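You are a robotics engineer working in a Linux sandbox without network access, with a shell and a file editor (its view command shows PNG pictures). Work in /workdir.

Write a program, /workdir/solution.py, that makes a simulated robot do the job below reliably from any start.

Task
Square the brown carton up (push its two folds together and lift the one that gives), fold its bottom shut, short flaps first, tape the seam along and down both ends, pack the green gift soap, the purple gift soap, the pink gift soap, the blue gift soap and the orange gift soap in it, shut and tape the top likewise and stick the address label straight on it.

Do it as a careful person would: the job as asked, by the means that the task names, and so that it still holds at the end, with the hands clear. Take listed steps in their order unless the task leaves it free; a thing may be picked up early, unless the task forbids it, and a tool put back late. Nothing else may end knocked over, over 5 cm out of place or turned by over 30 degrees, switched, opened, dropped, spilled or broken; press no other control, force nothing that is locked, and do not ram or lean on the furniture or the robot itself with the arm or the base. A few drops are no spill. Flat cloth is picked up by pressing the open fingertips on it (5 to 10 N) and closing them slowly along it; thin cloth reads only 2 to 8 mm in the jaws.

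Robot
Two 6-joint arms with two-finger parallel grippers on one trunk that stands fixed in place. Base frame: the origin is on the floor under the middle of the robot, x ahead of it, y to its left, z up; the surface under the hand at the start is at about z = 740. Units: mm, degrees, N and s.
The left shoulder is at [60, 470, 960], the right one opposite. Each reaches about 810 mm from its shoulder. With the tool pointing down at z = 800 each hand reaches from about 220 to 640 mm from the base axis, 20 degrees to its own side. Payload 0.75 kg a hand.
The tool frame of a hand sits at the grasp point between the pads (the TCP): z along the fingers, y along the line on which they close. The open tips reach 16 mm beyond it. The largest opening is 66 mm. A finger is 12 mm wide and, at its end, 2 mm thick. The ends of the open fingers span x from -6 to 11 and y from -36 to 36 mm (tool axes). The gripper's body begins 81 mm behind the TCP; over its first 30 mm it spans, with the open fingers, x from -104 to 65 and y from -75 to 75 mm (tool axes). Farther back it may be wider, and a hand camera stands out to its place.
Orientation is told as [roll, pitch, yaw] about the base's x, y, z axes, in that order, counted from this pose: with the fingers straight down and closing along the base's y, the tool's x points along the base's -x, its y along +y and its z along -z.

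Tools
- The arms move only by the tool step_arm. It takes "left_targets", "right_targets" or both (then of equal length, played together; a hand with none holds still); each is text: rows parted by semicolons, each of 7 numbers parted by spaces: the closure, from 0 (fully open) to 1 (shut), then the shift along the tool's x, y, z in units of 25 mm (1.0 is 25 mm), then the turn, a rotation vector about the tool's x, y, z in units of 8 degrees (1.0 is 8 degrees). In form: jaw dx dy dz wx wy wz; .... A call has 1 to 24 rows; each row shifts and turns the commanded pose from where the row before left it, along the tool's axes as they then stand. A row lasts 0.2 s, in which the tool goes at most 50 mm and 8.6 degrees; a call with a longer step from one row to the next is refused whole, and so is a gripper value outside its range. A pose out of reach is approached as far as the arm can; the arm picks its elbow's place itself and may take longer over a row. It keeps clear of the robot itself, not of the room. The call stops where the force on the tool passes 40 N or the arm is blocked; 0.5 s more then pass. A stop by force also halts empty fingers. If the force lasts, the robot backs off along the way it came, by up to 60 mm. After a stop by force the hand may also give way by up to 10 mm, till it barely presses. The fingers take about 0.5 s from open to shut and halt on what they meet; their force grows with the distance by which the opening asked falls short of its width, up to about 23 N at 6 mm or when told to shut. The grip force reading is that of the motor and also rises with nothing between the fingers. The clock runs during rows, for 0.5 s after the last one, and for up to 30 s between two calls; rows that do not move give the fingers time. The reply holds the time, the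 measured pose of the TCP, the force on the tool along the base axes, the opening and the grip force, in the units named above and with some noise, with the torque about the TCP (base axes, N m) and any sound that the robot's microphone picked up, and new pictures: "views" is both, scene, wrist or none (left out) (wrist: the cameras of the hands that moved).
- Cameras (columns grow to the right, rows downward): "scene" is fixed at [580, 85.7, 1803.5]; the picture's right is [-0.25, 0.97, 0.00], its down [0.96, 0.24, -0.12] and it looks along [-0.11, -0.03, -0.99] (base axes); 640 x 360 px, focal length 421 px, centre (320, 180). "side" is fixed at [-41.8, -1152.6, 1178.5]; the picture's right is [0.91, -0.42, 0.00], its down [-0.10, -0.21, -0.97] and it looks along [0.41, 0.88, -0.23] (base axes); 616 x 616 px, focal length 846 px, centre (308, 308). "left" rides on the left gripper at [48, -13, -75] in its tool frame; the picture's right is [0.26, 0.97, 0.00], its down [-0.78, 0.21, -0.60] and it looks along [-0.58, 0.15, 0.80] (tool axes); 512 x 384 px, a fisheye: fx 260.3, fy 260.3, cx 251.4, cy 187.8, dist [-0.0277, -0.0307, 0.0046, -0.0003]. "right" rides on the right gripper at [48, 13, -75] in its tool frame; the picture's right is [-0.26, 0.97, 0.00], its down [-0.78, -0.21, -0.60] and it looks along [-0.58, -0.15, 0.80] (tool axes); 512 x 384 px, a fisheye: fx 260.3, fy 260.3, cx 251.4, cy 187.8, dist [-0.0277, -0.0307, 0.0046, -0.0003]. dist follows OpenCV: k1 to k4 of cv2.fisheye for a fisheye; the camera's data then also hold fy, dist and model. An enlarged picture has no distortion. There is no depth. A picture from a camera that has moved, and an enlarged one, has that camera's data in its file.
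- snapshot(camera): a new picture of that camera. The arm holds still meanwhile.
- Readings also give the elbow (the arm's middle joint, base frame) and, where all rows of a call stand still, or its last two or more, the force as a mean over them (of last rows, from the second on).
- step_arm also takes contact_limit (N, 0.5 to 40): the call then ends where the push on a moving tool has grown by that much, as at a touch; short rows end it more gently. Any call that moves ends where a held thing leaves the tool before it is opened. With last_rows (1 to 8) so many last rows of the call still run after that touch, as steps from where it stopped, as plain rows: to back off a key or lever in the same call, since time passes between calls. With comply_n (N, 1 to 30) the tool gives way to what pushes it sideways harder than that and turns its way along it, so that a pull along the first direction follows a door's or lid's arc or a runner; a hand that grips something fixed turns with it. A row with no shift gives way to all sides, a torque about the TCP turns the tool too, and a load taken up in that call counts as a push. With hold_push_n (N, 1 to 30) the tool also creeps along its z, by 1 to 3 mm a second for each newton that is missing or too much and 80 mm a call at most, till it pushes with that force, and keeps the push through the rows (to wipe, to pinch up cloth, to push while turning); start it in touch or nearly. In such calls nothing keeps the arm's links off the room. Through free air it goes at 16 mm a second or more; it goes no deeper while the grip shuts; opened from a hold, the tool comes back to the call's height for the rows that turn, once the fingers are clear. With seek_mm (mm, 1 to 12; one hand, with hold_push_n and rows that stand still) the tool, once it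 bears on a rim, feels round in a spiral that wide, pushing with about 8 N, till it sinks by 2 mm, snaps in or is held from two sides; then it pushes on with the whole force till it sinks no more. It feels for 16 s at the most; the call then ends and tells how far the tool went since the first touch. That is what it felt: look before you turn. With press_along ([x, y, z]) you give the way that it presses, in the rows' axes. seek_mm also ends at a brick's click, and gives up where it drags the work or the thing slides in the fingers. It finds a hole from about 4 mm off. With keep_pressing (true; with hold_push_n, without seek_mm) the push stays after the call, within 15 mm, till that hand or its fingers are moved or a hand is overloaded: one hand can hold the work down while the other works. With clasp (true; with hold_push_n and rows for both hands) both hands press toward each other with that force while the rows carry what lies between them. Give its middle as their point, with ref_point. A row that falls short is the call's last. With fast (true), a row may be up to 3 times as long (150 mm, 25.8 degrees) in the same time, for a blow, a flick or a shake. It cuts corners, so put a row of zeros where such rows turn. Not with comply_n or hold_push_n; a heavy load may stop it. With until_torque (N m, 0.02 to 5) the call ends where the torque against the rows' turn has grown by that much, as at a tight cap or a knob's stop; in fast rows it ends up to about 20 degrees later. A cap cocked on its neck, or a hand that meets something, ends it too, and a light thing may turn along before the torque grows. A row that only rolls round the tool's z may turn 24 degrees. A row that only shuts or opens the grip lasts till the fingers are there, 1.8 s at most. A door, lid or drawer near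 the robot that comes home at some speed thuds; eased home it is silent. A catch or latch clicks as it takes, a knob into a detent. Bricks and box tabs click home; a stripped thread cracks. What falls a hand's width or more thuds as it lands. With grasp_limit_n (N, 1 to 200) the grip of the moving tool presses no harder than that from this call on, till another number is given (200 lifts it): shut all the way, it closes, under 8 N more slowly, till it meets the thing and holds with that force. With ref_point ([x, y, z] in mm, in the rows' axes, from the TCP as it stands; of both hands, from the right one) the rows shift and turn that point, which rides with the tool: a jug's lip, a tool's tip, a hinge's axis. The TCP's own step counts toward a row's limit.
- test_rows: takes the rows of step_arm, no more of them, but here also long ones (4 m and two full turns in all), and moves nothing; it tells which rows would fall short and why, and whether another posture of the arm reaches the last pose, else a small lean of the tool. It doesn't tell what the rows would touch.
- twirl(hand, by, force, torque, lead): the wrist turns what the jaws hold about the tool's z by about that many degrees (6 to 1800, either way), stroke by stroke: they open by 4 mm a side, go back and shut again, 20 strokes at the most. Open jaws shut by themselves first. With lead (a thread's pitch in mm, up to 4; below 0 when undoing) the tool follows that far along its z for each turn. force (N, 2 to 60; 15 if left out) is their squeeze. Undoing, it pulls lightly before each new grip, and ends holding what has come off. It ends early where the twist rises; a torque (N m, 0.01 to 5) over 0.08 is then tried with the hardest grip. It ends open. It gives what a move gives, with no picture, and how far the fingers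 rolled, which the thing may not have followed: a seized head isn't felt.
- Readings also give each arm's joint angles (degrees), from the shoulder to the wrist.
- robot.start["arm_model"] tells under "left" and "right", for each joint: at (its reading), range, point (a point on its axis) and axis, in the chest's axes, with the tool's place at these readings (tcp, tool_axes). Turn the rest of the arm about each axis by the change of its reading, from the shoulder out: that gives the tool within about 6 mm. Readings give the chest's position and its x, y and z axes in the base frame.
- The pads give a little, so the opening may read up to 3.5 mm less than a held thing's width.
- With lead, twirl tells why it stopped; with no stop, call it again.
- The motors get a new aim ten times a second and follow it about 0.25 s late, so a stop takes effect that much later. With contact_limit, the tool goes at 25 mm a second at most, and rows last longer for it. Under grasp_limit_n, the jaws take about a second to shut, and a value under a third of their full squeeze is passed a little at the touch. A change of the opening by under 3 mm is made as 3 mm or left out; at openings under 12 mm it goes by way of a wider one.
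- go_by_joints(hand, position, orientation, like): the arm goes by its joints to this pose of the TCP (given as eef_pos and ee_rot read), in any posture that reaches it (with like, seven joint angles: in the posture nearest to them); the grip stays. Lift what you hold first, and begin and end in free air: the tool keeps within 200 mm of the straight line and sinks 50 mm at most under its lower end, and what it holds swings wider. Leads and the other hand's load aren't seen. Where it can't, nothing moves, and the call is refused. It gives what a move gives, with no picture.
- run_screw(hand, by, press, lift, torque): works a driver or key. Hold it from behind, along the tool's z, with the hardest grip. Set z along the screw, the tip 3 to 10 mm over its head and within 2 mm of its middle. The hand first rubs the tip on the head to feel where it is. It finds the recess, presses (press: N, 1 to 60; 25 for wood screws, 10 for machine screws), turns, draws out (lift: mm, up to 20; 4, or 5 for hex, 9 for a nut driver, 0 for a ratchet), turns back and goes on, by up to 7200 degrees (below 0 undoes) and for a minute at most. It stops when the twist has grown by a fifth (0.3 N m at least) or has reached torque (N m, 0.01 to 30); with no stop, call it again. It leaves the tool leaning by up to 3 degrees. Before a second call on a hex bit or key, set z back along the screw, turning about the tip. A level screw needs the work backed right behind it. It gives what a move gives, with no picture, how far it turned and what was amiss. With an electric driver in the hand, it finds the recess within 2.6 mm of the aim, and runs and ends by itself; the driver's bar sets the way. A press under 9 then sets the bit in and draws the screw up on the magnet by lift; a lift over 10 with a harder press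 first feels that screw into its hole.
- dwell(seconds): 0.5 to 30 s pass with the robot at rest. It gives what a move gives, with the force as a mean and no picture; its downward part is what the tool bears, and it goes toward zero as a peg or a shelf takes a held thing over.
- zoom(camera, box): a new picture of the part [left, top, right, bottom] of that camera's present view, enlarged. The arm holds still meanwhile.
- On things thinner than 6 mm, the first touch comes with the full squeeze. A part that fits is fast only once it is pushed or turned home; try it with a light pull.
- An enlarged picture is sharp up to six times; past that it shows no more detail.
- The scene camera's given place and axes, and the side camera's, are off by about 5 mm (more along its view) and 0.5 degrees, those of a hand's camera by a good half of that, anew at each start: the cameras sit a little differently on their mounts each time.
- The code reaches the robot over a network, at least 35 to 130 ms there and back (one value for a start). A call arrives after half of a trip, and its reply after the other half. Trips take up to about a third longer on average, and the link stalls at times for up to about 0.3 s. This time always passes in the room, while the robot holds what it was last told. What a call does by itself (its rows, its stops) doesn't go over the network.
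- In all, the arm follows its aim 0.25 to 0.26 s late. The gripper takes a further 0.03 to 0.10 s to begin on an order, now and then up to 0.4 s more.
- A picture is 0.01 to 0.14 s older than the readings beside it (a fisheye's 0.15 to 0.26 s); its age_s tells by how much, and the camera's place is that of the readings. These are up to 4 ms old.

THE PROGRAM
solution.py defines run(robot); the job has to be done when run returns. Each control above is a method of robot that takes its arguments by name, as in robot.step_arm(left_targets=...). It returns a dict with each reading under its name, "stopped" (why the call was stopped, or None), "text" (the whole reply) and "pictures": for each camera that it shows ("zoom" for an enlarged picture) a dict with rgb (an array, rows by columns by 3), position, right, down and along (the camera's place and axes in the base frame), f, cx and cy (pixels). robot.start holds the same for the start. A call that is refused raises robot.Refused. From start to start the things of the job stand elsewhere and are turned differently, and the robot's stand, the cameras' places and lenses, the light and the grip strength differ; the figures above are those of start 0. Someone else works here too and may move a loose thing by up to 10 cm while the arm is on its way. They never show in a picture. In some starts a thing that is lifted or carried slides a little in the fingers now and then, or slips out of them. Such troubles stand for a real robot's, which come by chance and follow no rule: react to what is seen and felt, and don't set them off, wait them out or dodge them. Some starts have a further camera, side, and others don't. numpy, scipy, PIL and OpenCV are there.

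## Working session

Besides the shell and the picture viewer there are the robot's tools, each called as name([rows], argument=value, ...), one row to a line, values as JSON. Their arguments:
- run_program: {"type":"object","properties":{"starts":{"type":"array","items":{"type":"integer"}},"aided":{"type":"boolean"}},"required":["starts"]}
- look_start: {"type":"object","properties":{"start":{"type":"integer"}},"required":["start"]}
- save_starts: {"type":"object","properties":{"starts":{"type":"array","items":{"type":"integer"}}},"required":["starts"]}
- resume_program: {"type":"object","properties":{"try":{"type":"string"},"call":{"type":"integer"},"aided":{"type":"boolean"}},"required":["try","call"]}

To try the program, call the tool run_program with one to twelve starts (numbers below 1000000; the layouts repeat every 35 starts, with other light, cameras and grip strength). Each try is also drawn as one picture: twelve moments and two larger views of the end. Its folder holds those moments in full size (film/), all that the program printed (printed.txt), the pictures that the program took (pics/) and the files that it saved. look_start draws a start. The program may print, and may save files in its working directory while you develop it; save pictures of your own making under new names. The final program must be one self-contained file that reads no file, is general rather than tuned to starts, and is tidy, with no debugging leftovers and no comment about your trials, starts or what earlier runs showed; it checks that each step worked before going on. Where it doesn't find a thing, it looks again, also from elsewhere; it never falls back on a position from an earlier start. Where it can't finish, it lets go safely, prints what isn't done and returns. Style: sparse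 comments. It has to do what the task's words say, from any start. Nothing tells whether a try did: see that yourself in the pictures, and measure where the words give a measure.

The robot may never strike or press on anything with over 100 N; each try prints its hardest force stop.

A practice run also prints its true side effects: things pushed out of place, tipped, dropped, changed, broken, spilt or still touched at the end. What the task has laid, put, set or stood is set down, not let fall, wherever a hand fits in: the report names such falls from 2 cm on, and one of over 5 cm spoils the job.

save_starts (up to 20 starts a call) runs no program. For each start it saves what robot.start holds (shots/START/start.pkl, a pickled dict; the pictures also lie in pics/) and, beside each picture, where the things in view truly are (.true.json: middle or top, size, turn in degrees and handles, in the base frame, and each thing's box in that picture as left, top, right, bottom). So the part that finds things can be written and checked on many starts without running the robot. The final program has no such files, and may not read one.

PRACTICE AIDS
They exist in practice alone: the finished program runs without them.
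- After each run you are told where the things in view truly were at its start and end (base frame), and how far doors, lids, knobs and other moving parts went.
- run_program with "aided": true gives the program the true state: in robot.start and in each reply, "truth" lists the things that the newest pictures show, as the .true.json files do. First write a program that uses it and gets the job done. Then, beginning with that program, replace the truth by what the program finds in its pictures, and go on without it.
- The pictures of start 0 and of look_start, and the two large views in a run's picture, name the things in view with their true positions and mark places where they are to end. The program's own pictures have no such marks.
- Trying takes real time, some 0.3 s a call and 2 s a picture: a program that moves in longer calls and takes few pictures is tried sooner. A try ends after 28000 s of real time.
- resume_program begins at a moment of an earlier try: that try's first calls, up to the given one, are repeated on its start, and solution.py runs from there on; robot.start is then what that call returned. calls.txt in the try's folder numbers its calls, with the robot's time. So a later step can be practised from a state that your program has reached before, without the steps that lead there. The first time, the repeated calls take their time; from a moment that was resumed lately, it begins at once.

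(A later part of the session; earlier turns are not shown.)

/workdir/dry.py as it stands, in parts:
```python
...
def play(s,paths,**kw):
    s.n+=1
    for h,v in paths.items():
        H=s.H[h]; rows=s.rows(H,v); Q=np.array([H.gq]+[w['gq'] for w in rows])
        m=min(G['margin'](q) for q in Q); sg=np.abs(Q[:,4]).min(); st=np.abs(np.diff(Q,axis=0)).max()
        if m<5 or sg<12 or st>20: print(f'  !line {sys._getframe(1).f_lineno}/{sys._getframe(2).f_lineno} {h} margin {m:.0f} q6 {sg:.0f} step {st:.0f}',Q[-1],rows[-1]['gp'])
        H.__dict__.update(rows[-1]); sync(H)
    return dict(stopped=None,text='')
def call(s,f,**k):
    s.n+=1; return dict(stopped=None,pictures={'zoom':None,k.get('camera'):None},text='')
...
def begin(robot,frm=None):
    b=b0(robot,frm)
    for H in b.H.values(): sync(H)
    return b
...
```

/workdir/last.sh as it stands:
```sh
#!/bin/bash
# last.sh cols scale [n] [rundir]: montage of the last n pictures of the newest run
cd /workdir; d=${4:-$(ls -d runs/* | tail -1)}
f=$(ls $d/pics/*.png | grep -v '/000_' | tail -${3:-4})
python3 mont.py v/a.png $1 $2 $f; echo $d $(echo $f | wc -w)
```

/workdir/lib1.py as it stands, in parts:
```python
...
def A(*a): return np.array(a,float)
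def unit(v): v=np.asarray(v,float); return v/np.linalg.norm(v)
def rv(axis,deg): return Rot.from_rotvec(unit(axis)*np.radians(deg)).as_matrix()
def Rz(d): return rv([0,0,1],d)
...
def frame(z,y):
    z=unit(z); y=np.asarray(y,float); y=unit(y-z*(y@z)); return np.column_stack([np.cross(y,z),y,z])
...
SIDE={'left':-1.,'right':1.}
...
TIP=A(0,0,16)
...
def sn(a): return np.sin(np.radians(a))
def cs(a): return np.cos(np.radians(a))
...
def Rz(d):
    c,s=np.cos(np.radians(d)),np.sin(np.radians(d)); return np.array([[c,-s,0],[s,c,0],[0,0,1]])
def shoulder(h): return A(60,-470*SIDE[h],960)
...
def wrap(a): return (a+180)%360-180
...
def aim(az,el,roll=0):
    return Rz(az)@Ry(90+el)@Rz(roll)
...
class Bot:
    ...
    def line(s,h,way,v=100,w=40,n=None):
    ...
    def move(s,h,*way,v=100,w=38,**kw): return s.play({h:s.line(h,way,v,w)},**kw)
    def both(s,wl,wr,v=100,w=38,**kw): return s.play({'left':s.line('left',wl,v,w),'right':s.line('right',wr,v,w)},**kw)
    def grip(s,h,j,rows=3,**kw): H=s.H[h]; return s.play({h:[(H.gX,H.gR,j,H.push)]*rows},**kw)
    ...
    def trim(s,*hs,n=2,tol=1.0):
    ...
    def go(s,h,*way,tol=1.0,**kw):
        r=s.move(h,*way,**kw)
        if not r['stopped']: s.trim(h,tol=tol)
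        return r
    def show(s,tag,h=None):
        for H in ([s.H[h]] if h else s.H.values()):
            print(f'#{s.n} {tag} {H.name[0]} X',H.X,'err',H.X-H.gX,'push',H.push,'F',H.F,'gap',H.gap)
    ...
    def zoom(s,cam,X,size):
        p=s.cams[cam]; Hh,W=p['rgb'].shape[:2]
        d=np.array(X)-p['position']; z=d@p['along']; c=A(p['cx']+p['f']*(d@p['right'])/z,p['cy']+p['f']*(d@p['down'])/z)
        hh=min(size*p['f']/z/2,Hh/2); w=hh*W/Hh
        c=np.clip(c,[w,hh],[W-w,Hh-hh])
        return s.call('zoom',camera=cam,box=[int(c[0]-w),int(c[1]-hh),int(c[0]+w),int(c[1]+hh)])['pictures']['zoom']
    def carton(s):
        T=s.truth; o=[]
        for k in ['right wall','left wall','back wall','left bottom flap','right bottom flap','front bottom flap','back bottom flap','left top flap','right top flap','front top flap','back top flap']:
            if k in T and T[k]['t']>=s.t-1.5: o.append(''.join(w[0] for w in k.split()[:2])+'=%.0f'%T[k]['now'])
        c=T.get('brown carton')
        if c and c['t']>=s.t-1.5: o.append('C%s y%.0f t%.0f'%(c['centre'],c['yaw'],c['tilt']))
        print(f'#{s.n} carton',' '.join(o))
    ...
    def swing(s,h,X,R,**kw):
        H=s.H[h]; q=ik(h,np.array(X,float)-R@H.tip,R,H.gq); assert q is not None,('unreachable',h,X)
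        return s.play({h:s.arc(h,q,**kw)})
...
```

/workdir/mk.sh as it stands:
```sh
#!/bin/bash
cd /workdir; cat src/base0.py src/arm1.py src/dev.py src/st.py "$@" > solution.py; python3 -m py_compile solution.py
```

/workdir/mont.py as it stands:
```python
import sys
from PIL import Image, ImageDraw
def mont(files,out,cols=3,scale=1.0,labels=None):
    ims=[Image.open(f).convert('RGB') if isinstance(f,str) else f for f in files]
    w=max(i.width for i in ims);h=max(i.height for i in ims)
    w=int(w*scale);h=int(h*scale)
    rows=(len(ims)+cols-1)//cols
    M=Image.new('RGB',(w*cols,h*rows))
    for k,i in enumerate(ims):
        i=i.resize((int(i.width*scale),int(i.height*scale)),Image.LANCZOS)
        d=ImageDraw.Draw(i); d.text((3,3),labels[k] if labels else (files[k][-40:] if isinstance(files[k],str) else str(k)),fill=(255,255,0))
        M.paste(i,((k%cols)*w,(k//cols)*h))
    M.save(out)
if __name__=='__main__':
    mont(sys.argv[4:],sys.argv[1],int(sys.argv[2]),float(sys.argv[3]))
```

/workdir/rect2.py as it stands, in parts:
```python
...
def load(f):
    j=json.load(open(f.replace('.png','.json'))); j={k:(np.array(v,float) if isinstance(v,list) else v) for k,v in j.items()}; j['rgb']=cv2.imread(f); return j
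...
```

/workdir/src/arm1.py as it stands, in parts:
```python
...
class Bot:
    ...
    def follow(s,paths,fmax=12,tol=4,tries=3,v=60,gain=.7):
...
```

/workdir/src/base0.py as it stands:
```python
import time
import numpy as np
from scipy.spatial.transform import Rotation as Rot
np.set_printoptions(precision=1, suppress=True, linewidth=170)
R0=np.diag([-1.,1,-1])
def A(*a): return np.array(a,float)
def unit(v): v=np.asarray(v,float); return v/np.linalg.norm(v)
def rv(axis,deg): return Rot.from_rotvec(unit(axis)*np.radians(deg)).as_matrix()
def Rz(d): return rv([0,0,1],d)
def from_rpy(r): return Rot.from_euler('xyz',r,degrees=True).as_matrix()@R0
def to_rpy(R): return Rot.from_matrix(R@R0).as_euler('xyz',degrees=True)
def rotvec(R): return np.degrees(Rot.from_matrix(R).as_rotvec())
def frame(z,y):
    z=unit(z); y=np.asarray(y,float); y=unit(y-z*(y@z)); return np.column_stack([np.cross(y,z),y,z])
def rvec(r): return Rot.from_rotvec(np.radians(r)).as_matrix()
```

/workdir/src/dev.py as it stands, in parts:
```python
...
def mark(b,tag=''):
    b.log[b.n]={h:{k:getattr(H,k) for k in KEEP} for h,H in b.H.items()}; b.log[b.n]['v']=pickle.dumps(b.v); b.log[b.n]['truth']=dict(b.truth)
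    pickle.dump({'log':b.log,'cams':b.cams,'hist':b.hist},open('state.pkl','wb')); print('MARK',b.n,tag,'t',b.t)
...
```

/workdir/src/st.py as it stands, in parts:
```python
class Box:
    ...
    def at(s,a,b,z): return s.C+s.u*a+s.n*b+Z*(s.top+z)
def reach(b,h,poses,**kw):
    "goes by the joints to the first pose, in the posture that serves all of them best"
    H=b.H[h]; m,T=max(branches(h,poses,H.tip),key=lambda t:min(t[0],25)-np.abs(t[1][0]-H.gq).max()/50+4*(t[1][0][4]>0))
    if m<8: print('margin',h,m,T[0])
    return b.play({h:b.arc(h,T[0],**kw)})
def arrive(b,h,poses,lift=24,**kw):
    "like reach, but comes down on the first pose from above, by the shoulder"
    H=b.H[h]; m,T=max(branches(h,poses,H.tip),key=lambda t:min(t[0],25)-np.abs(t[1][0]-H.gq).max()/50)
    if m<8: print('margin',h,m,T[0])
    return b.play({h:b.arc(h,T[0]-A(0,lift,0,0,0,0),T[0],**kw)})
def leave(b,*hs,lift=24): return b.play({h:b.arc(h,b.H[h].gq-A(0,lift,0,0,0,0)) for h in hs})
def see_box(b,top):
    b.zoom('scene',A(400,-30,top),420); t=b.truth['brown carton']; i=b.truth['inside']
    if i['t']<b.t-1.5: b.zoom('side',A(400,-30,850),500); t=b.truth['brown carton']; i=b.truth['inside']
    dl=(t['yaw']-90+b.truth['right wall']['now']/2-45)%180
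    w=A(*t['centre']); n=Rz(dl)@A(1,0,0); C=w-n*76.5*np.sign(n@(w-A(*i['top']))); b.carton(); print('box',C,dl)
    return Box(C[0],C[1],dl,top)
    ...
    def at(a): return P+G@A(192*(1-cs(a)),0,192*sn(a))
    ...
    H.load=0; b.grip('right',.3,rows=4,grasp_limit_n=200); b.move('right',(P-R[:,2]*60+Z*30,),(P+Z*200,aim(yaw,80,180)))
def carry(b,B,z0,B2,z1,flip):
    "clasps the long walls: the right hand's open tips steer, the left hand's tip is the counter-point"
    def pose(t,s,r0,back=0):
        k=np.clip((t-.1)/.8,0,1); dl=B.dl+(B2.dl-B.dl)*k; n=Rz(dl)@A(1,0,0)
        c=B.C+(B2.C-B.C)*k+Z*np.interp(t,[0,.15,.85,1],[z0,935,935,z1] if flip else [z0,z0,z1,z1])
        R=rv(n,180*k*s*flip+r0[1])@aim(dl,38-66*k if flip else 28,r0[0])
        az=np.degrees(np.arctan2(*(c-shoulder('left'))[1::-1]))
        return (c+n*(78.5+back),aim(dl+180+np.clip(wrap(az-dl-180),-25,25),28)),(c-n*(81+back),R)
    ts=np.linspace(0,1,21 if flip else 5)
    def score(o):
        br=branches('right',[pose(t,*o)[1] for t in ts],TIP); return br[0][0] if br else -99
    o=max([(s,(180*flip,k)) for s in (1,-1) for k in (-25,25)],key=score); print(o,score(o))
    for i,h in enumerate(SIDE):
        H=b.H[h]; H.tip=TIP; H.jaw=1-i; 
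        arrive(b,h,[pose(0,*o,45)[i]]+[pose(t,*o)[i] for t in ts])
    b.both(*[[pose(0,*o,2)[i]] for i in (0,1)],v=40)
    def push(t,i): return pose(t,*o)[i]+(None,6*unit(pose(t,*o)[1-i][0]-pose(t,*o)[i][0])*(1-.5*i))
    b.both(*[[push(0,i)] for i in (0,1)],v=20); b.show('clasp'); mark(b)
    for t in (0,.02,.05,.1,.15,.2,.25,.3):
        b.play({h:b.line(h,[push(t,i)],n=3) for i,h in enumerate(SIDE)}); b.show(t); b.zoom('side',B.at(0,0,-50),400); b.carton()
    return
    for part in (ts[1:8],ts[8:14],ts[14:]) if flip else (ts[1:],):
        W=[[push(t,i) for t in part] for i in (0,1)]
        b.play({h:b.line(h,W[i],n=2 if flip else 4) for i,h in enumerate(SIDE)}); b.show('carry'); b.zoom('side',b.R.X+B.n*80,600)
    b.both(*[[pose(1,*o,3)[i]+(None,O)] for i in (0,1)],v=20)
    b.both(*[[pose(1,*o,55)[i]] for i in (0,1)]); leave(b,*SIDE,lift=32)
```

```bash
cd /workdir
python3 - <<'E'
s=open('src/st.py').read()
s=s[:s.index('def carry')]
s+='''def clasp_pose(c,dl,roll,back=0):
    "the right hand's open tips steer the carton by a long wall; the left hand's tip is the counter-point"
    n=Rz(dl)@A(1,0,0); az=np.degrees(np.arctan2(*(c-shoulder('left'))[1::-1]))
    return (c+n*(77+back),aim(dl+180+np.clip(wrap(az-dl-180),-25,25),12)),(c-n*(79+back),rv(n,roll)@aim(dl,11))
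def carry(b,c0,dl0,c1,dl1,r0=0,r1=0):
    def pose(t,up=0,back=0):
        c=c0+(c1-c0)*t
        if r0!=r1: c[2]=740+(c0[2]-740)*cs(90*t)+(c1[2]-740)*sn(90*t)+up
        return clasp_pose(c,dl0+(dl1-dl0)*t,r0+(r1-r0)*t,back),Rz(dl0+(dl1-dl0)*t)@A(7,0,0)
    way=[pose(0)]+[pose(t,22) for t in np.linspace(0,1,10)]+[pose(1,-2)]
    b.both(*[[p] for p in pose(0,0,12)[0]]); b.trim(*SIDE)
    b.both(*[[way[0][0][i]+(None,way[0][1]*(2*i-1))] for i in (0,1)],v=25)
    b.play({h:b.line(h,[p[i]+(None,F*(2*i-1)) for p,F in way[1:]],n=2) for i,h in enumerate(SIDE)}); b.grip('right',0,rows=1); b.show('carried')
    b.both(*[[pose(1,-2,3)[0][i]+(None,O),pose(1,0,30)[0][i]] for i in (0,1)],v=50)
def take_up(b,c,dl):
    for i,h in enumerate(SIDE):
        H=b.H[h]; H.tip=TIP; H.jaw=1-i; arrive(b,h,[clasp_pose(c,dl,r,k)[i] for r,k in ((0,50),(0,0),(-45,0),(-90,0),(0,0),(45,0),(90,0))],lift=30)
def flip(b,B,P):
    c=B.at(0,0,-48); take_up(b,c,B.dl); m=A(P[0]-24,P[1],853)
    carry(b,c,B.dl,m,90,0,-90); b.zoom('side',m,600); b.carton(); mark(b)
    m=m+A(24,0,0)*-1
    b.both(*[[clasp_pose(m,90,r,30)[i] for r in (0,90)] for i in (0,1)])
    carry(b,m,90,A(*P,812),90,90,0); b.zoom('side',m,600)
    b.both(*[[p] for p in clasp_pose(A(*P,830),90,0,60)]); leave(b,*SIDE,lift=40)
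'''
open('src/st.py','w').write(s)
E
cat > src/e2.py <<'E'
def run(robot):
    b=begin(robot,('073_start20',334)); B=Box(399,-80,57,909)
    b.move('left',(b.L.gX+Z*120,)); b.move('right',(b.R.gX+Z*40,))
    flip(b,B,(420,10)); b.zoom('scene',A(410,20,800),400); b.carton(); print(b.truth['inside']); mark(b)
E
python3 -c "
from lib1 import *
print(rv([0,1,0],-90)@A(0,0,-1))"; ./mk.sh src/e2.py && python3 dry.py; rm -f v/a.png
```

```text
[ 1.  0. -0.]
  !line 284/352 left margin 19 q6 2 step 7 [  28.2   50.8   80.3   94.1   67.  -129.8] [470.3  42.  864.3]
  !line 284/352 right margin 24 q6 0 step 7 [ 34.2  26.4 153.9 -22.8 -79.3  -0.1] [ 320.2 -201.4  864.1]
  !line 348/355 left margin 5 q6 52 step 4 [  37.8   33.   127.8  149.3   61.1 -170.1] [389.4 101.2 854.3]
  !line 150/349 left margin 5 q6 61 step 1 [  33.2   31.4  131.6  145.    63.8 -170.1] [389.4 131.2 856.3]
  !line 150/357 left margin 2 q6 64 step 2 [  36.    30.2  135.8  148.7   65.9 -172.6] [365.4 131.2 856.3]
  !line 150/346 left margin 2 q6 64 step 3 [  38.9   30.9  133.5  151.4   64.1 -172.4] [365.4 113.2 856.3]
  !line 150/347 left margin 3 q6 63 step 1 [  40.7   31.3  131.9  153.1   62.8 -172.3] [365.4 101.2 856.3]
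  !line 348/358 left margin 3 q6 55 step 2 [  35.3   42.1  121.2  147.3   63.7 -170.9] [413.4 101.2 813.3]
  !line 150/349 left margin 4 q6 64 step 1 [  30.9   40.9  124.9  143.2   66.4 -171.3] [413.4 131.2 815.3]
  !line 150/359 left margin 4 q6 66 step 3 [  25.9   36.5  129.1  138.    67.  -170.2] [413.4 161.2 833.3]
  !line 285/359 left margin 5 q6 67 step 4 [  25.9   -3.5  129.1  138.    67.  -170.2] [ 391.3  171.9 1154.1]
{'name': 'brown carton inside', 'top': [399.0, -80.0, 901.0], 'size': [208.0, 138.0], 'yaw': 147.0, 't': 442.6}
dry ok
```

```bash
cd /workdir && python3 - <<'E'
s=open('src/st.py').read()
s=s.replace("m=m+A(24,0,0)*-1","m=m+A(24,0,0)")
s=s.replace("def take_up(b,c,dl):","def take_up(b,c,dl,c1,dl1):")
s=s.replace("[clasp_pose(c,dl,r,k)[i] for r,k in ((0,50),(0,0),(-45,0),(-90,0),(0,0),(45,0),(90,0))]","[clasp_pose(c,dl,0,50)[i],clasp_pose(c,dl,0)[i]]+[clasp_pose(c1,dl1,r)[i] for r in (0,-90,0,90)]")
s=s.replace("take_up(b,c,B.dl); m=A(P[0]-24,P[1],853)","m=A(P[0]-24,P[1],853); take_up(b,c,B.dl,m,90)")
open('src/st.py','w').write(s)
E
./mk.sh src/e2.py && python3 dry.py; rm -f v/a.png
```

```text
  !line 284/352 right margin 24 q6 0 step 7 [ 34.2  26.4 153.9 -22.8 -79.3  -0.1] [ 320.2 -201.4  864.1]
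{'name': 'brown carton inside', 'top': [399.0, -80.0, 901.0], 'size': [208.0, 138.0], 'yaw': 147.0, 't': 442.6}
dry ok
```

resume_program(try="073_start20", call=334, aided=true)

```text
start 20: the program ran to its end; ended at 496 s after 27 calls; force stops 0; side effects: none; picture: runs/079_start20/film.png
truly, at the start (base frame, mm): brown carton middle [478.0, 74.0, 742.0], turned -85.0 degrees; green gift soap middle [615.0, 306.0, 764.0], turned 100.0 degrees; brown carton inside top [438.0, 70.0, 818.0], turned -85.0 degrees; purple gift soap middle [602.0, 415.0, 764.0], turned 93.0 degrees; pink gift soap middle [531.0, 296.0, 764.0], turned 95.0 degrees; blue gift soap middle [517.0, 405.0, 764.0], turned 102.0 degrees; orange gift soap middle [440.0, 340.0, 764.0], turned 99.0 degrees; address label middle [372.0, -438.0, 824.0], turned -89.0 degrees; brown carton back bottom flap middle [408.0, -83.0, 751.0], turned to 0.0 degrees (shut 90.0, open 0.0); brown carton right bottom flap middle [415.0, -118.0, 744.0], turned to -0.0 degrees (shut 90.0, open 0.0); brown carton front bottom flap middle [394.0, 66.0, 742.0], turned to 0.0 degrees (shut 90.0, open 0.0); brown carton back wall middle [491.0, -76.0, 751.0], turned to 178.0 degrees (shut 90.0, open 0.0); brown carton left bottom flap middle [395.0, 101.0, 748.0], turned to 0.0 degrees (shut 90.0, open 0.0); brown carton right wall middle [495.0, -111.0, 744.0], turned to 2.0 degrees (shut 90.0, open 0.0); soap board middle [524.0, 351.0, 744.0], turned 97.0 degrees; brown carton left wall middle [474.0, 109.0, 748.0], turned to 2.0 degrees (shut 90.0, open 0.0)
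truly, at the end (base frame, mm): brown carton middle [420.0, 93.0, 787.0], turned -4.0 degrees; green gift soap middle [615.0, 306.0, 764.0], turned 100.0 degrees; brown carton inside top [415.0, 16.0, 748.0], turned -4.0 degrees; purple gift soap middle [602.0, 415.0, 764.0], turned 93.0 degrees; pink gift soap middle [531.0, 296.0, 764.0], turned 95.0 degrees; blue gift soap middle [517.0, 405.0, 764.0], turned 102.0 degrees; orange gift soap middle [440.0, 340.0, 764.0], turned 99.0 degrees; address label middle [372.0, -439.0, 824.0], turned -89.0 degrees; brown carton back top flap middle [416.0, -61.0, 871.0], turned to 0.1 degrees (shut 90.0, open 0.0); brown carton front top flap middle [420.0, 93.0, 871.0], turned to 0.5 degrees (shut 90.0, open 0.0); brown carton left top flap middle [306.0, 23.0, 867.0], turned to 0.0 degrees (shut 90.0, open 0.0); brown carton right top flap middle [529.0, 9.0, 867.0], turned to 1.0 degrees (shut 90.0, open 0.0); brown carton back wall middle [416.0, -61.0, 787.0], turned to 92.4 degrees (shut 90.0, open 0.0); brown carton left wall middle [306.0, 23.0, 787.0], turned to 87.6 degrees (shut 90.0, open 0.0); red tape gun middle [463.0, -313.0, 778.0], turned 3.0 degrees; brown carton right wall middle [530.0, 9.0, 787.0], turned to 87.6 degrees (shut 90.0, open 0.0)
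truly, parts that move: brown carton back bottom flap turns from 90 (shut) to 0 (open) degrees: 0 at the start, 0 to 90.3 on the way, 90.3 at the end; brown carton right bottom flap turns from 90 (shut) to 0 (open) degrees: -0 at the start, -0 to 90 on the way, 90 at the end; brown carton front bottom flap turns from 90 (shut) to 0 (open) degrees: 0 at the start, 0 to 90.3 on the way, 90.2 at the end; brown carton back wall turns from 90 (shut) to 0 (open) degrees: 178 at the start, 92.4 to 178 on the way, 92.4 at the end; brown carton left bottom flap turns from 90 (shut) to 0 (open) degrees: 0 at the start, 0 to 94.3 on the way, 91.3 at the end; brown carton right wall turns from 90 (shut) to 0 (open) degrees: 2 at the start, 2 to 87.6 on the way, 87.6 at the end; brown carton left wall turns from 90 (shut) to 0 (open) degrees: 2 at the start, 2 to 87.6 on the way, 87.6 at the end; brown carton right top flap turns from 90 (shut) to 0 (open) degrees: -0 at the start, -0 to 1 on the way, 1 at the end
#346 carried l X [394.2  86.1 858.3] err [-1.8 -0.9  7.3] push [-0. -7.  0.] F [-4.9 10.6  9.7] gap 0.0
#346 carried r X [388.5 -65.4 851.1] err [-7.5  3.6  0.1] push [0. 7. 0.] F [ -7.9 -12.2  10.4] gap 65.0
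#348 carton lw=88 bw=92 lb=93 rb=90 fb=90 bb=90 ft=0 bt=-1 C[416.0, 92.0, 853.0] y-102 t88
MARK 348  t 474.2
#356 carried l X [412.4  85.4 811.5] err [-7.6 -1.6  1.5] push [-0. -7.  0.] F [-6.7 11.4  7.7] gap 0.0
#356 carried r X [425.3 -69.  814.8] err [5.3 0.  4.8] push [0. 7. 0.] F [ -6.  -10.5   9.4] gap 65.7
#361 carton rw=88 lw=88 bw=92 lt=0 rt=1 ft=0 bt=0 C[420.0, 93.0, 787.0] y-4 t90
{'name': 'brown carton inside', 'top': [415.0, 16.0, 748.0], 'size': [208.0, 138.0], 'yaw': -4.0, 't': 496.0}
MARK 361  t 496.0
```

```bash
cd /workdir && ./last.sh 3 0.8 3
```

```text
runs/079_start20 3
```

View /workdir/v/a.png

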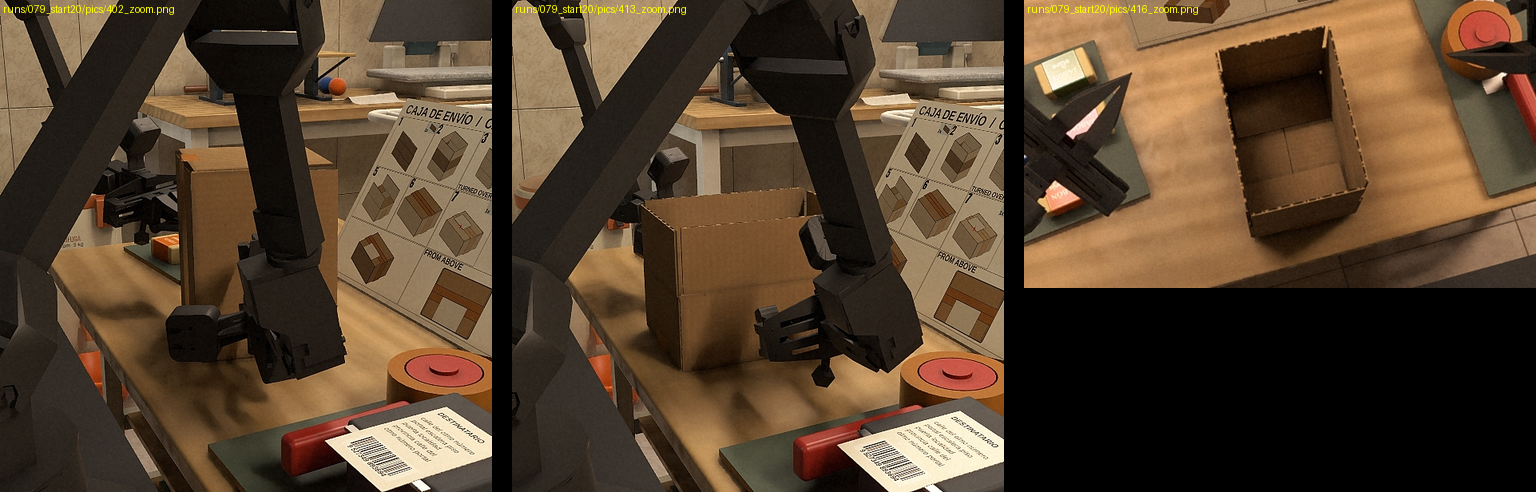

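```bash
cd /workdir
cat >> src/st.py <<'E'
SLOTS=[(-52,20,0),(52,20,0),(0,0,0),(-50,18,30),(50,18,30)]
def pack(b,B,c,yaw,slot):
    H=b.L; H.tip=O; a,lean,z=slot; az=yaw%180-180; R=aim(az,75); P=A(c[0],c[1],777)
    Q=B.at(a,-22,0); Q[2]=748+z+29*cs(lean)+25*sn(lean)+7; RQ=rv(B.n,-lean*np.sign(a))@aim(B.dl+180,75); up=Q+Z*(975-Q[2])
    H.jaw=0; reach(b,'left',[(P+Z*110,R),(P,R),(P+Z*200,R),(up,RQ),(Q,RQ)],v=220)
    b.go('left',(P+Z*35,)); b.go('left',(P,),v=50); b.grip('left',1,rows=6,grasp_limit_n=12); H.load=.11; b.show('grip','left')
    b.move('left',(P+Z*200,),(up,RQ),v=150); b.trim('left'); b.move('left',(Q+Z*60,)); b.zoom('scene',B.at(0,0,40),300); b.move('left',(Q,),v=50); b.show('in','left'); b.zoom('scene',B.at(0,0,40),300)
    b.grip('left',.11,rows=3); H.load=0; b.move('left',(Q-RQ[:,2]*25,),(up-RQ[:,2]*25,)); b.carton()
E
cat > src/e2.py <<'E'
def run(robot):
    b=begin(robot,('079_start20',361)); B=Box(418,16,85,835)
    S=[(615,306,100),(602,415,93),(531,296,95),(517,405,102),(440,340,99)]
    for s,slot in zip(S,SLOTS):
        pack(b,B,s[:2],s[2],slot); mark(b)
    b.swing('left',A(400,300,1000),aim(-60,70)); b.zoom('scene',B.at(0,0,0),300); b.carton(); mark(b)
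E
./mk.sh src/e2.py && python3 dry.py; python3 -c "
from lib1 import *
print(rv([0,1,0],-20)@aim(270,75)[:,2])"; rm -f v/a.png
```

```text
[ 0.3 -0.3 -0.9]Traceback (most recent call last):
  File "/workdir/dry.py", line 28, in <module>
    M['run'](Fake()); print('dry ok')
    ~~~~~~~~^^^^^^^^
  File "/workdir/solution.py", line 372, in run
    pack(b,B,s[:2],s[2],slot); mark(b)
    ~~~~^^^^^^^^^^^^^^^^^^^^^
  File "/workdir/solution.py", line 364, in pack
    H.jaw=0; reach(b,'left',[(P+Z*110,R),(P,R),(P+Z*200,R),(up,RQ),(Q,RQ)],v=220)
             ~~~~~^^^^^^^^^^^^^^^^^^^^^^^^^^^^^^^^^^^^^^^^^^^^^^^^^^^^^^^^^^^^^^^
  File "/workdir/solution.py", line 277, in reach
    H=b.H[h]; m,T=max(branches(h,poses,H.tip),key=lambda t:min(t[0],25)-np.abs(t[1][0]-H.gq).max()/50+4*(t[1][0][4]>0))
                  ~~~^^^^^^^^^^^^^^^^^^^^^^^^^^^^^^^^^^^^^^^^^^^^^^^^^^^^^^^^^^^^^^^^^^^^^^^^^^^^^^^^^^^^^^^^^^^^^^^^^^
ValueError: max() iterable argument is empty
```

```bash
cd /workdir && cat > t9.py <<'E'
from lib1 import *
import json
for s in range(35):
    T=json.load(open(f'shots/{s}/pics/000_scene.true.json'))
    T=T if isinstance(T,list) else T.get('things',T)
    o=[]
    for t in T:
        if 'gift soap' in t['name'] and 'goal' not in t['name']:
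            c=A(*t['centre']); R=aim(t['yaw']%180-180,75); o.append((int(np.linalg.norm(c+Z*13-199.7*R[:,2]-shoulder('left'))),int(c[0]),int(c[1]),int(t['yaw']%180)))
    o.sort(); print(s,len(o),o[0],o[-1],'yaw',min(k[3] for k in o),max(k[3] for k in o),'y',min(k[2] for k in o),max(k[2] for k in o))
E
python3 t9.py
```

```text
0 5 (386, 445, 365, 93) (563, 615, 310, 92) yaw 86 95 y 255 365
1 5 (519, 481, 254, 0) (617, 591, 258, 7) yaw 0 178 y 169 341
2 5 (358, 426, 421, 99) (534, 601, 385, 98) yaw 92 101 y 312 431
3 5 (269, 353, 342, 169) (401, 449, 242, 167) yaw 167 177 y 242 418
4 5 (269, 333, 398, 95) (445, 506, 351, 96) yaw 89 98 y 347 461
5 5 (320, 394, 383, 108) (499, 572, 374, 107) yaw 101 110 y 276 405
6 5 (582, 585, 383, 2) (712, 704, 310, 4) yaw 2 11 y 219 394
7 5 (274, 378, 398, 173) (486, 488, 388, 0) yaw 0 178 y 304 478
8 5 (300, 334, 332, 75) (463, 511, 354, 81) yaw 75 84 y 316 440
9 5 (350, 459, 421, 176) (562, 569, 422, 3) yaw 2 178 y 252 422
10 5 (308, 342, 293, 90) (487, 508, 229, 89) yaw 83 92 y 178 293
11 5 (380, 425, 348, 80) (544, 600, 385, 86) yaw 80 89 y 339 458
12 5 (336, 372, 318, 80) (512, 526, 228, 79) yaw 73 82 y 192 318
13 5 (337, 378, 288, 98) (515, 553, 249, 97) yaw 91 100 y 178 296
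14 5 (405, 414, 461, 9) (534, 541, 404, 11) yaw 9 18 y 308 486
15 5 (383, 422, 320, 81) (557, 599, 343, 75) yaw 75 84 y 235 359
16 5 (266, 325, 437, 89) (434, 490, 369, 88) yaw 82 91 y 320 437
17 5 (279, 352, 433, 105) (456, 529, 414, 104) yaw 98 107 y 325 450
18 5 (328, 391, 398, 94) (504, 562, 345, 93) yaw 87 96 y 288 399
19 5 (360, 408, 363, 81) (525, 582, 403, 87) yaw 81 90 y 356 473
20 5 (380, 440, 340, 99) (557, 615, 306, 100) yaw 93 102 y 296 415
21 5 (342, 389, 348, 83) (519, 566, 377, 77) yaw 77 86 y 268 390
22 5 (460, 533, 450, 105) (638, 711, 432, 104) yaw 98 107 y 342 468
23 5 (271, 342, 414, 102) (449, 518, 385, 101) yaw 95 104 y 305 427
24 5 (319, 381, 406, 92) (494, 550, 348, 91) yaw 85 94 y 294 406
25 5 (330, 392, 437, 92) (501, 561, 379, 91) yaw 85 94 y 326 437
26 5 (325, 366, 470, 72) (507, 545, 464, 66) yaw 66 75 y 360 493
27 5 (275, 308, 305, 87) (455, 471, 231, 86) yaw 80 89 y 186 305
28 5 (414, 435, 266, 79) (590, 588, 173, 80) yaw 73 82 y 173 300
29 5 (241, 287, 333, 92) (420, 456, 275, 91) yaw 85 94 y 221 333
30 5 (294, 316, 314, 70) (457, 494, 321, 76) yaw 70 79 y 291 420
31 5 (557, 562, 409, 1) (664, 672, 415, 8) yaw 1 179 y 324 497
32 5 (233, 314, 345, 169) (367, 410, 245, 167) yaw 167 176 y 245 421
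33 5 (317, 429, 463, 173) (531, 539, 454, 0) yaw 0 178 y 369 543
34 5 (345, 327, 330, 7) (484, 449, 264, 5) yaw 5 14 y 246 423
```

```bash
cd /workdir && python3 - <<'E'
s=open('src/st.py').read()
s=s[:s.index('def pack')]
s+='''def stretch(h,p,R): return np.linalg.norm(p-199.7*R[:,2]-shoulder(h))
def pack(b,B,c,yaw,slot):
    H=b.L; H.tip=O; a,lean,z=slot; P=A(c[0],c[1],777); out=unit((P-shoulder('left'))*[1,1,0])
    def cost(o): R=aim(o[0],o[1])@rv([1,0,0],o[2]); return 10*max(stretch('left',P,R)-562,0)+75-o[1]+2*abs(o[2])-5*R[:,2]@out+3*R[1,2]*5
    az,el,sd=min([(k,e,s) for k in (yaw,yaw+180) for e in (75,68,62,56) for s in (0,8,-8,15,-15,22,-22)],key=cost); R=aim(az,el)@rv([1,0,0],sd); print(az,el,sd)
    Q=B.at(a,-22,0); Q[2]=748+z+29*cs(lean)+25*sn(lean)+5+39*sn(75-el); RQ=lambda e:rv(B.n,lean*np.sign(a))@aim(B.dl+180,e)
    far=max(stretch('left',P,R)-500,0); over=(P+Z*100-out*far*.4,R); high=(P+Z*175-out*far*.8,R)
    way=[high,(Q+Z*(955-Q[2]),RQ(60)),(Q+Z*(892-Q[2]),RQ(73)),(Q+Z*30,RQ(75))]
    H.jaw=0; reach(b,'left',[over,(P,R)]+way,v=220)
    b.go('left',(P+Z*35,)); b.go('left',(P,),v=50); b.grip('left',1,rows=6,grasp_limit_n=12); H.load=.11; b.show('grip','left')
    b.move('left',(P+Z*45,),*way[:2],v=150); b.trim('left'); b.move('left',*way[2:]); b.move('left',(Q,),v=50); b.show('in','left'); b.zoom('scene',B.at(0,0,40),300)
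    b.grip('left',.11,rows=3); H.load=0; b.move('left',(Q-H.gR[:,2]*20,),*way[2:0:-1]); b.carton()
'''
open('src/st.py','w').write(s)
E
./mk.sh src/e2.py && python3 dry.py; rm -f v/a.png
```

```text
280 75 0
  !line 279/369 left margin 28 q6 2 step 6 [ 11.5  41.6  62.8  14.8  70.6 -72.8] [592.9 312.5 877. ]
273 75 0
275 75 0
282 75 0
279 75 0
dry ok
```

resume_program(try="079_start20", call=361, aided=true)

```text
start 20: the program ran to its end; ended at 633 s after 82 calls; force stops 0; side effects: none; picture: runs/080_start20/film.png
truly, at the start (base frame, mm): brown carton middle [478.0, 74.0, 742.0], turned -85.0 degrees; green gift soap middle [615.0, 306.0, 764.0], turned 100.0 degrees; brown carton inside top [438.0, 70.0, 818.0], turned -85.0 degrees; purple gift soap middle [602.0, 415.0, 764.0], turned 93.0 degrees; pink gift soap middle [531.0, 296.0, 764.0], turned 95.0 degrees; blue gift soap middle [517.0, 405.0, 764.0], turned 102.0 degrees; orange gift soap middle [440.0, 340.0, 764.0], turned 99.0 degrees; address label middle [372.0, -438.0, 824.0], turned -89.0 degrees; brown carton back bottom flap middle [408.0, -83.0, 751.0], turned to 0.0 degrees (shut 90.0, open 0.0); brown carton right bottom flap middle [415.0, -118.0, 744.0], turned to -0.0 degrees (shut 90.0, open 0.0); brown carton front bottom flap middle [394.0, 66.0, 742.0], turned to 0.0 degrees (shut 90.0, open 0.0); brown carton back wall middle [491.0, -76.0, 751.0], turned to 178.0 degrees (shut 90.0, open 0.0); brown carton left bottom flap middle [395.0, 101.0, 748.0], turned to 0.0 degrees (shut 90.0, open 0.0); brown carton right wall middle [495.0, -111.0, 744.0], turned to 2.0 degrees (shut 90.0, open 0.0); soap board middle [524.0, 351.0, 744.0], turned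 97.0 degrees; brown carton left wall middle [474.0, 109.0, 748.0], turned to 2.0 degrees (shut 90.0, open 0.0)
truly, at the end (base frame, mm): brown carton middle [420.0, 93.0, 787.0], turned -4.0 degrees; green gift soap middle [480.0, -7.0, 762.0], turned 86.0 degrees; brown carton inside top [415.0, 16.0, 748.0], turned -4.0 degrees; purple gift soap middle [357.0, 2.0, 762.0], turned 82.0 degrees; pink gift soap middle [419.0, -4.0, 759.0], turned 84.0 degrees; blue gift soap middle [480.0, -11.0, 792.0], turned 63.0 degrees; orange gift soap middle [356.0, 6.0, 792.0], turned 84.0 degrees; address label middle [372.0, -439.0, 824.0], turned -89.0 degrees; brown carton front top flap middle [420.0, 93.0, 871.0], turned to 0.5 degrees (shut 90.0, open 0.0); brown carton back top flap middle [416.0, -61.0, 871.0], turned to 0.2 degrees (shut 90.0, open 0.0); soap board middle [524.0, 351.0, 744.0], turned 97.0 degrees; brown carton left top flap middle [306.0, 23.0, 867.0], turned to 0.0 degrees (shut 90.0, open 0.0); brown carton right top flap middle [529.0, 9.0, 867.0], turned to 1.0 degrees (shut 90.0, open 0.0); brown carton front bottom flap middle [417.0, 55.0, 742.0], turned to 90.2 degrees (shut 90.0, open 0.0); brown carton left wall middle [306.0, 23.0, 787.0], turned to 87.6 degrees (shut 90.0, open 0.0); brown carton back wall middle [416.0, -61.0, 787.0], turned to 92.4 degrees (shut 90.0, open 0.0)
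truly, parts that move: brown carton back bottom flap turns from 90 (shut) to 0 (open) degrees: 0 at the start, 0 to 90.3 on the way, 90.2 at the end; brown carton right bottom flap turns from 90 (shut) to 0 (open) degrees: -0 at the start, -0 to 90 on the way, 89.9 at the end; brown carton front bottom flap turns from 90 (shut) to 0 (open) degrees: 0 at the start, 0 to 90.3 on the way, 90.2 at the end; brown carton back wall turns from 90 (shut) to 0 (open) degrees: 178 at the start, 92.4 to 178 on the way, 92.4 at the end; brown carton left bottom flap turns from 90 (shut) to 0 (open) degrees: 0 at the start, 0 to 94.3 on the way, 89.9 at the end; brown carton right wall turns from 90 (shut) to 0 (open) degrees: 2 at the start, 2 to 87.6 on the way, 87.6 at the end; brown carton left wall turns from 90 (shut) to 0 (open) degrees: 2 at the start, 2 to 87.6 on the way, 87.6 at the end; brown carton right top flap turns from 90 (shut) to 0 (open) degrees: -0 at the start, -0 to 1 on the way, 1 at the end
280 75 0
#369 grip l X [615.4 303.7 778.2] err [ 0.4 -2.3  1.2] push [0. 0. 0.] F [-9.   1.8  2.7] gap 49.8
#374 in l X [468.6 -13.6 799.9] err [ 0.7 -3.2 11.1] push [0. 0. 0.] F [-4.7  4.6  6.4] gap 49.8
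#377 carton rw=88 bw=92 rb=90 bb=90 lt=0 rt=1 ft=0 bt=-0 C[420.0, 93.0, 787.0] y-4 t90
MARK 377  t 524.8
273 75 0
#385 grip l X [601.2 413.3 776.9] err [-0.8 -1.7 -0.1] push [0. 0. 0.] F [1.2 0.2 1.8] gap 49.8
#390 in l X [366.1  -2.8 794.7] err [ 1.8 -1.4  5.9] push [0. 0. 0.] F [0.7 0.1 2.5] gap 49.8
#393 carton lw=88 bw=92 lb=90 bb=90 lt=0 rt=1 ft=0 bt=0 C[420.0, 93.0, 787.0] y-4 t90
MARK 393  t 552.1
275 75 0
#401 grip l X [531.9 293.8 778.9] err [ 0.9 -2.2  1.9] push [0. 0. 0.] F [0.7 0.2 4.4] gap 49.7
#406 in l X [418.1  -8.2 791.8] err [ 2.  -2.3  9.8] push [0. 0. 0.] F [ 2.8 -3.2  4.5] gap 49.7
#409 carton rw=88 lw=88 bw=92 fb=90 bb=90 lt=0 rt=1 ft=0 bt=0 C[420.0, 93.0, 787.0] y-4 t90
MARK 409  t 577.4
282 75 0
#417 grip l X [518.1 403.3 777.7] err [ 1.1 -1.7  0.7] push [0. 0. 0.] F [ 9.4 -0.6 -2.6] gap 49.7
#422 in l X [468.6 -12.2 827.3] err [ 2.7 -1.9  9. ] push [0. 0. 0.] F [ 0.8 -0.5  3.9] gap 49.7
#425 carton rw=88 bw=92 rb=90 fb=90 bb=90 lt=0 rt=1 ft=0 bt=0 C[420.0, 93.0, 787.0] y-4 t90
MARK 425  t 604.1
279 75 0
#433 grip l X [441.5 337.7 778.3] err [ 1.5 -2.3  1.3] push [0. 0. 0.] F [-7.1  1.7  3. ] gap 49.7
#438 in l X [366.5  -2.  823.5] err [ 0.2 -0.4  5.2] push [0. 0. 0.] F [ 3.  -3.2  3.2] gap 49.7
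#441 carton lw=88 bw=92 lb=90 bb=90 lt=0 rt=1 ft=0 bt=0 C[420.0, 93.0, 787.0] y-4 t90
MARK 441  t 630.0
#443 carton lw=88 bw=92 fb=90 lt=0 rt=1 ft=0 bt=0 C[420.0, 93.0, 787.0] y-4 t90
MARK 443  t 633.0
```

```bash
cd /workdir && ./last.sh 3 0.8 6
```

```text
runs/080_start20 6
```

View /workdir/v/a.png

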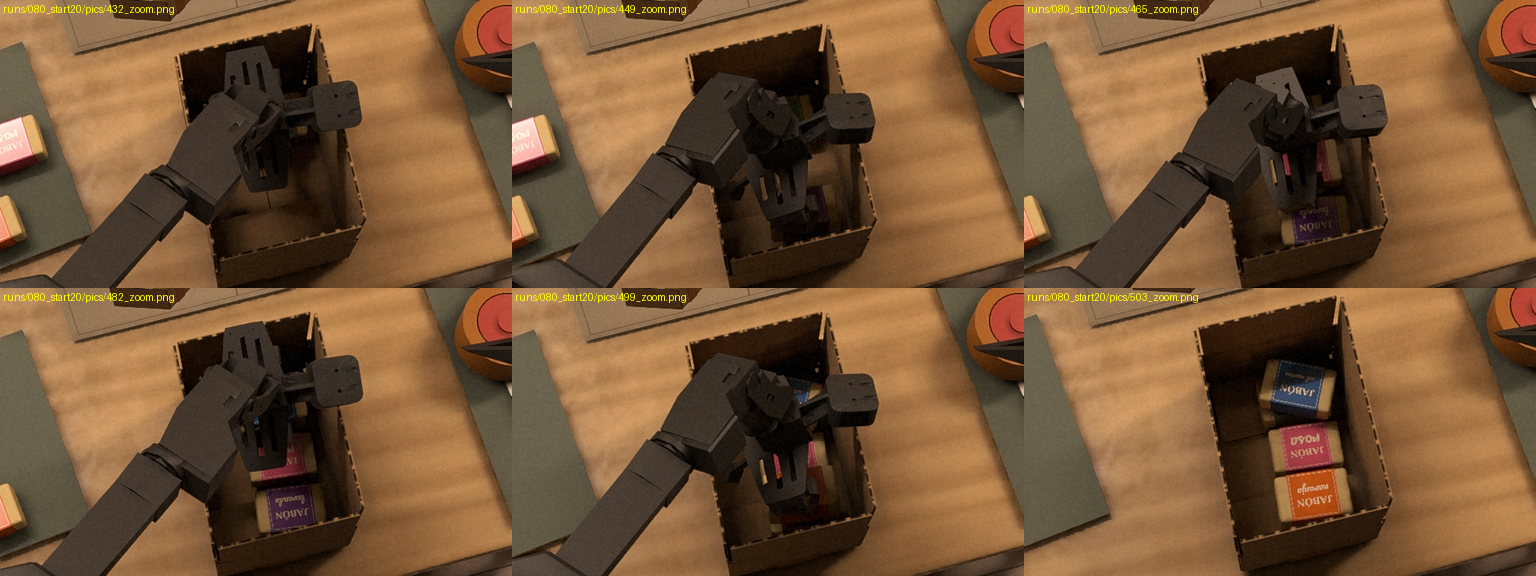

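```bash
cd /workdir
python3 - <<'E'
s=open('src/st.py').read()
s=s.replace("def clasp_pose(c,dl,roll,back=0):","def clasp_pose(c,dl,roll,back=0,el=13):").replace("-25,25),12)),(c-n*(79+back),rv(n,roll)@aim(dl,11))","-25,25),el)),(c-n*(79+back),rv(n,roll)@aim(dl,el))")
s+='''def slide(b,B,y,dl):
    c=B.at(0,0,-35); c1=c+B.n*(y-c[1])/B.n[1]; way=[(c+(c1-c)*t,B.dl) for t in (0,.5,1)]+[(c1,a) for a in np.linspace(B.dl,dl,5)[1:]]
    P=lambda c,a,k=0:clasp_pose(c,a,0,k,33)
    for i,h in enumerate(SIDE):
        H=b.H[h]; H.tip=TIP; H.jaw=1-i; arrive(b,h,[P(c,B.dl,60)[i]]+[P(*w)[i] for w in way],lift=35)
    b.both(*[[p] for p in P(c,B.dl,10)])
    b.play({h:b.line(h,[P(*w)[i]+(None,Rz(w[1])@A(7*(2*i-1),0,0)) for w in way],n=4) for i,h in enumerate(SIDE)}); b.show('slid')
    b.both(*[[P(c1,dl,3)[i]+(None,O),P(c1+Z*20,dl,60)[i]] for i in (0,1)],v=60); leave(b,*SIDE,lift=35)
def top_flaps(b,B):
    def pose(h,a,c=0):
        s=-SIDE[h]; inw=-s*B.u; l=np.interp(a,[40,98],[45,56 if h=='right' else 40]); off=np.interp(a,[-20,0,90],[25,8,2])
        X=B.at(s*111.5,0,-6)+l*(inw*sn(max(a,0))+Z*cs(max(a,0)))+off*(-inw*cs(a)+Z*sn(a))
        z=unit(B.n*cs(65)-Z*sn(65)+B.u*.2)
        return (X+B.n*(46-c),frame(z,np.cross(z,B.u))) if h=='right' else (X-B.n*22,aim(B.dl-90,45))
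    b.R.tip=A(0,-33,16); b.R.jaw=0; b.L.tip=TIP; b.L.jaw=1
    for h in SIDE:
        X,R=pose(h,-20); reach(b,h,[(X+Z*70,R)]+[pose(h,a) for a in (0,50,98)]+[pose(h,98,70)]); b.go(h,(X,))
    b.zoom('side',B.at(0,0,20),400)
    b.follow({h:[pose(h,a) for a in np.linspace(0,98,7)] for h in SIDE},tol=5); b.zoom('side',B.at(0,0,20),400); b.zoom('scene',B.at(0,0,20),300); b.carton(); b.show('short'); mark(b)
    b.follow({'right':[pose('right',96,c) for c in (25,45,65)]},tol=5); b.call('dwell',seconds=3); b.zoom('side',B.at(0,0,20),400); b.zoom('scene',B.at(0,0,20),300); b.carton(); b.show('tipped'); mark(b)
    b.both([(b.L.gX+Z*25,None,None,O),(b.L.gX+Z*90+B.u*50,)],[(b.R.gX+Z*15+B.n*8,None,None,O),(b.R.gX+Z*100,)]); b.zoom('side',B.at(0,0,20),400); b.zoom('scene',B.at(0,0,20),300); b.carton()
'''
s=s.replace("C=w-n*76.5*np.sign(n@(w-A(*i['top'])))","C=w-n*76.5*np.sign(n@(w-A(*i['top'])))")
s=s.replace("dl=(t['yaw']-90+b.truth['right wall']['now']/2-45)%180","dl=(t['yaw']-90+(1 if top>870 else -1)*(b.truth['right wall']['now']/2-45))%180")
open('src/st.py','w').write(s)
E
cat > src/e2.py <<'E'
def run(robot):
    b=begin(robot,('080_start20',443)); B=Box(418,16,86,835)
    slide(b,B,-70,52); B=see_box(b,835); b.v['B']=(*B.C[:2],B.dl,B.top); mark(b)
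    top_flaps(b,B); mark(b)
E
./mk.sh src/e2.py && BOX=412,-70,52 python3 dry.py; rm -f v/a.png
```

```text
  !line 284/377 left margin 39 q6 3 step 6 [ 26.1  30.8 123.1 -61.3 -40.6  27.4] [422.7 165.2 808.7]
  !line 279/389 left margin 42 q6 0 step 5 [ 73.6  14.8 104.5 -50.8  32.1  73. ] [283.2   2.7 946.8]
  !line 279/389 right margin 23 q6 0 step 6 [30.1 46.7 39.8 20.4 75.2 63.6] [ 563.5 -100.5  963.6]
dry ok
```

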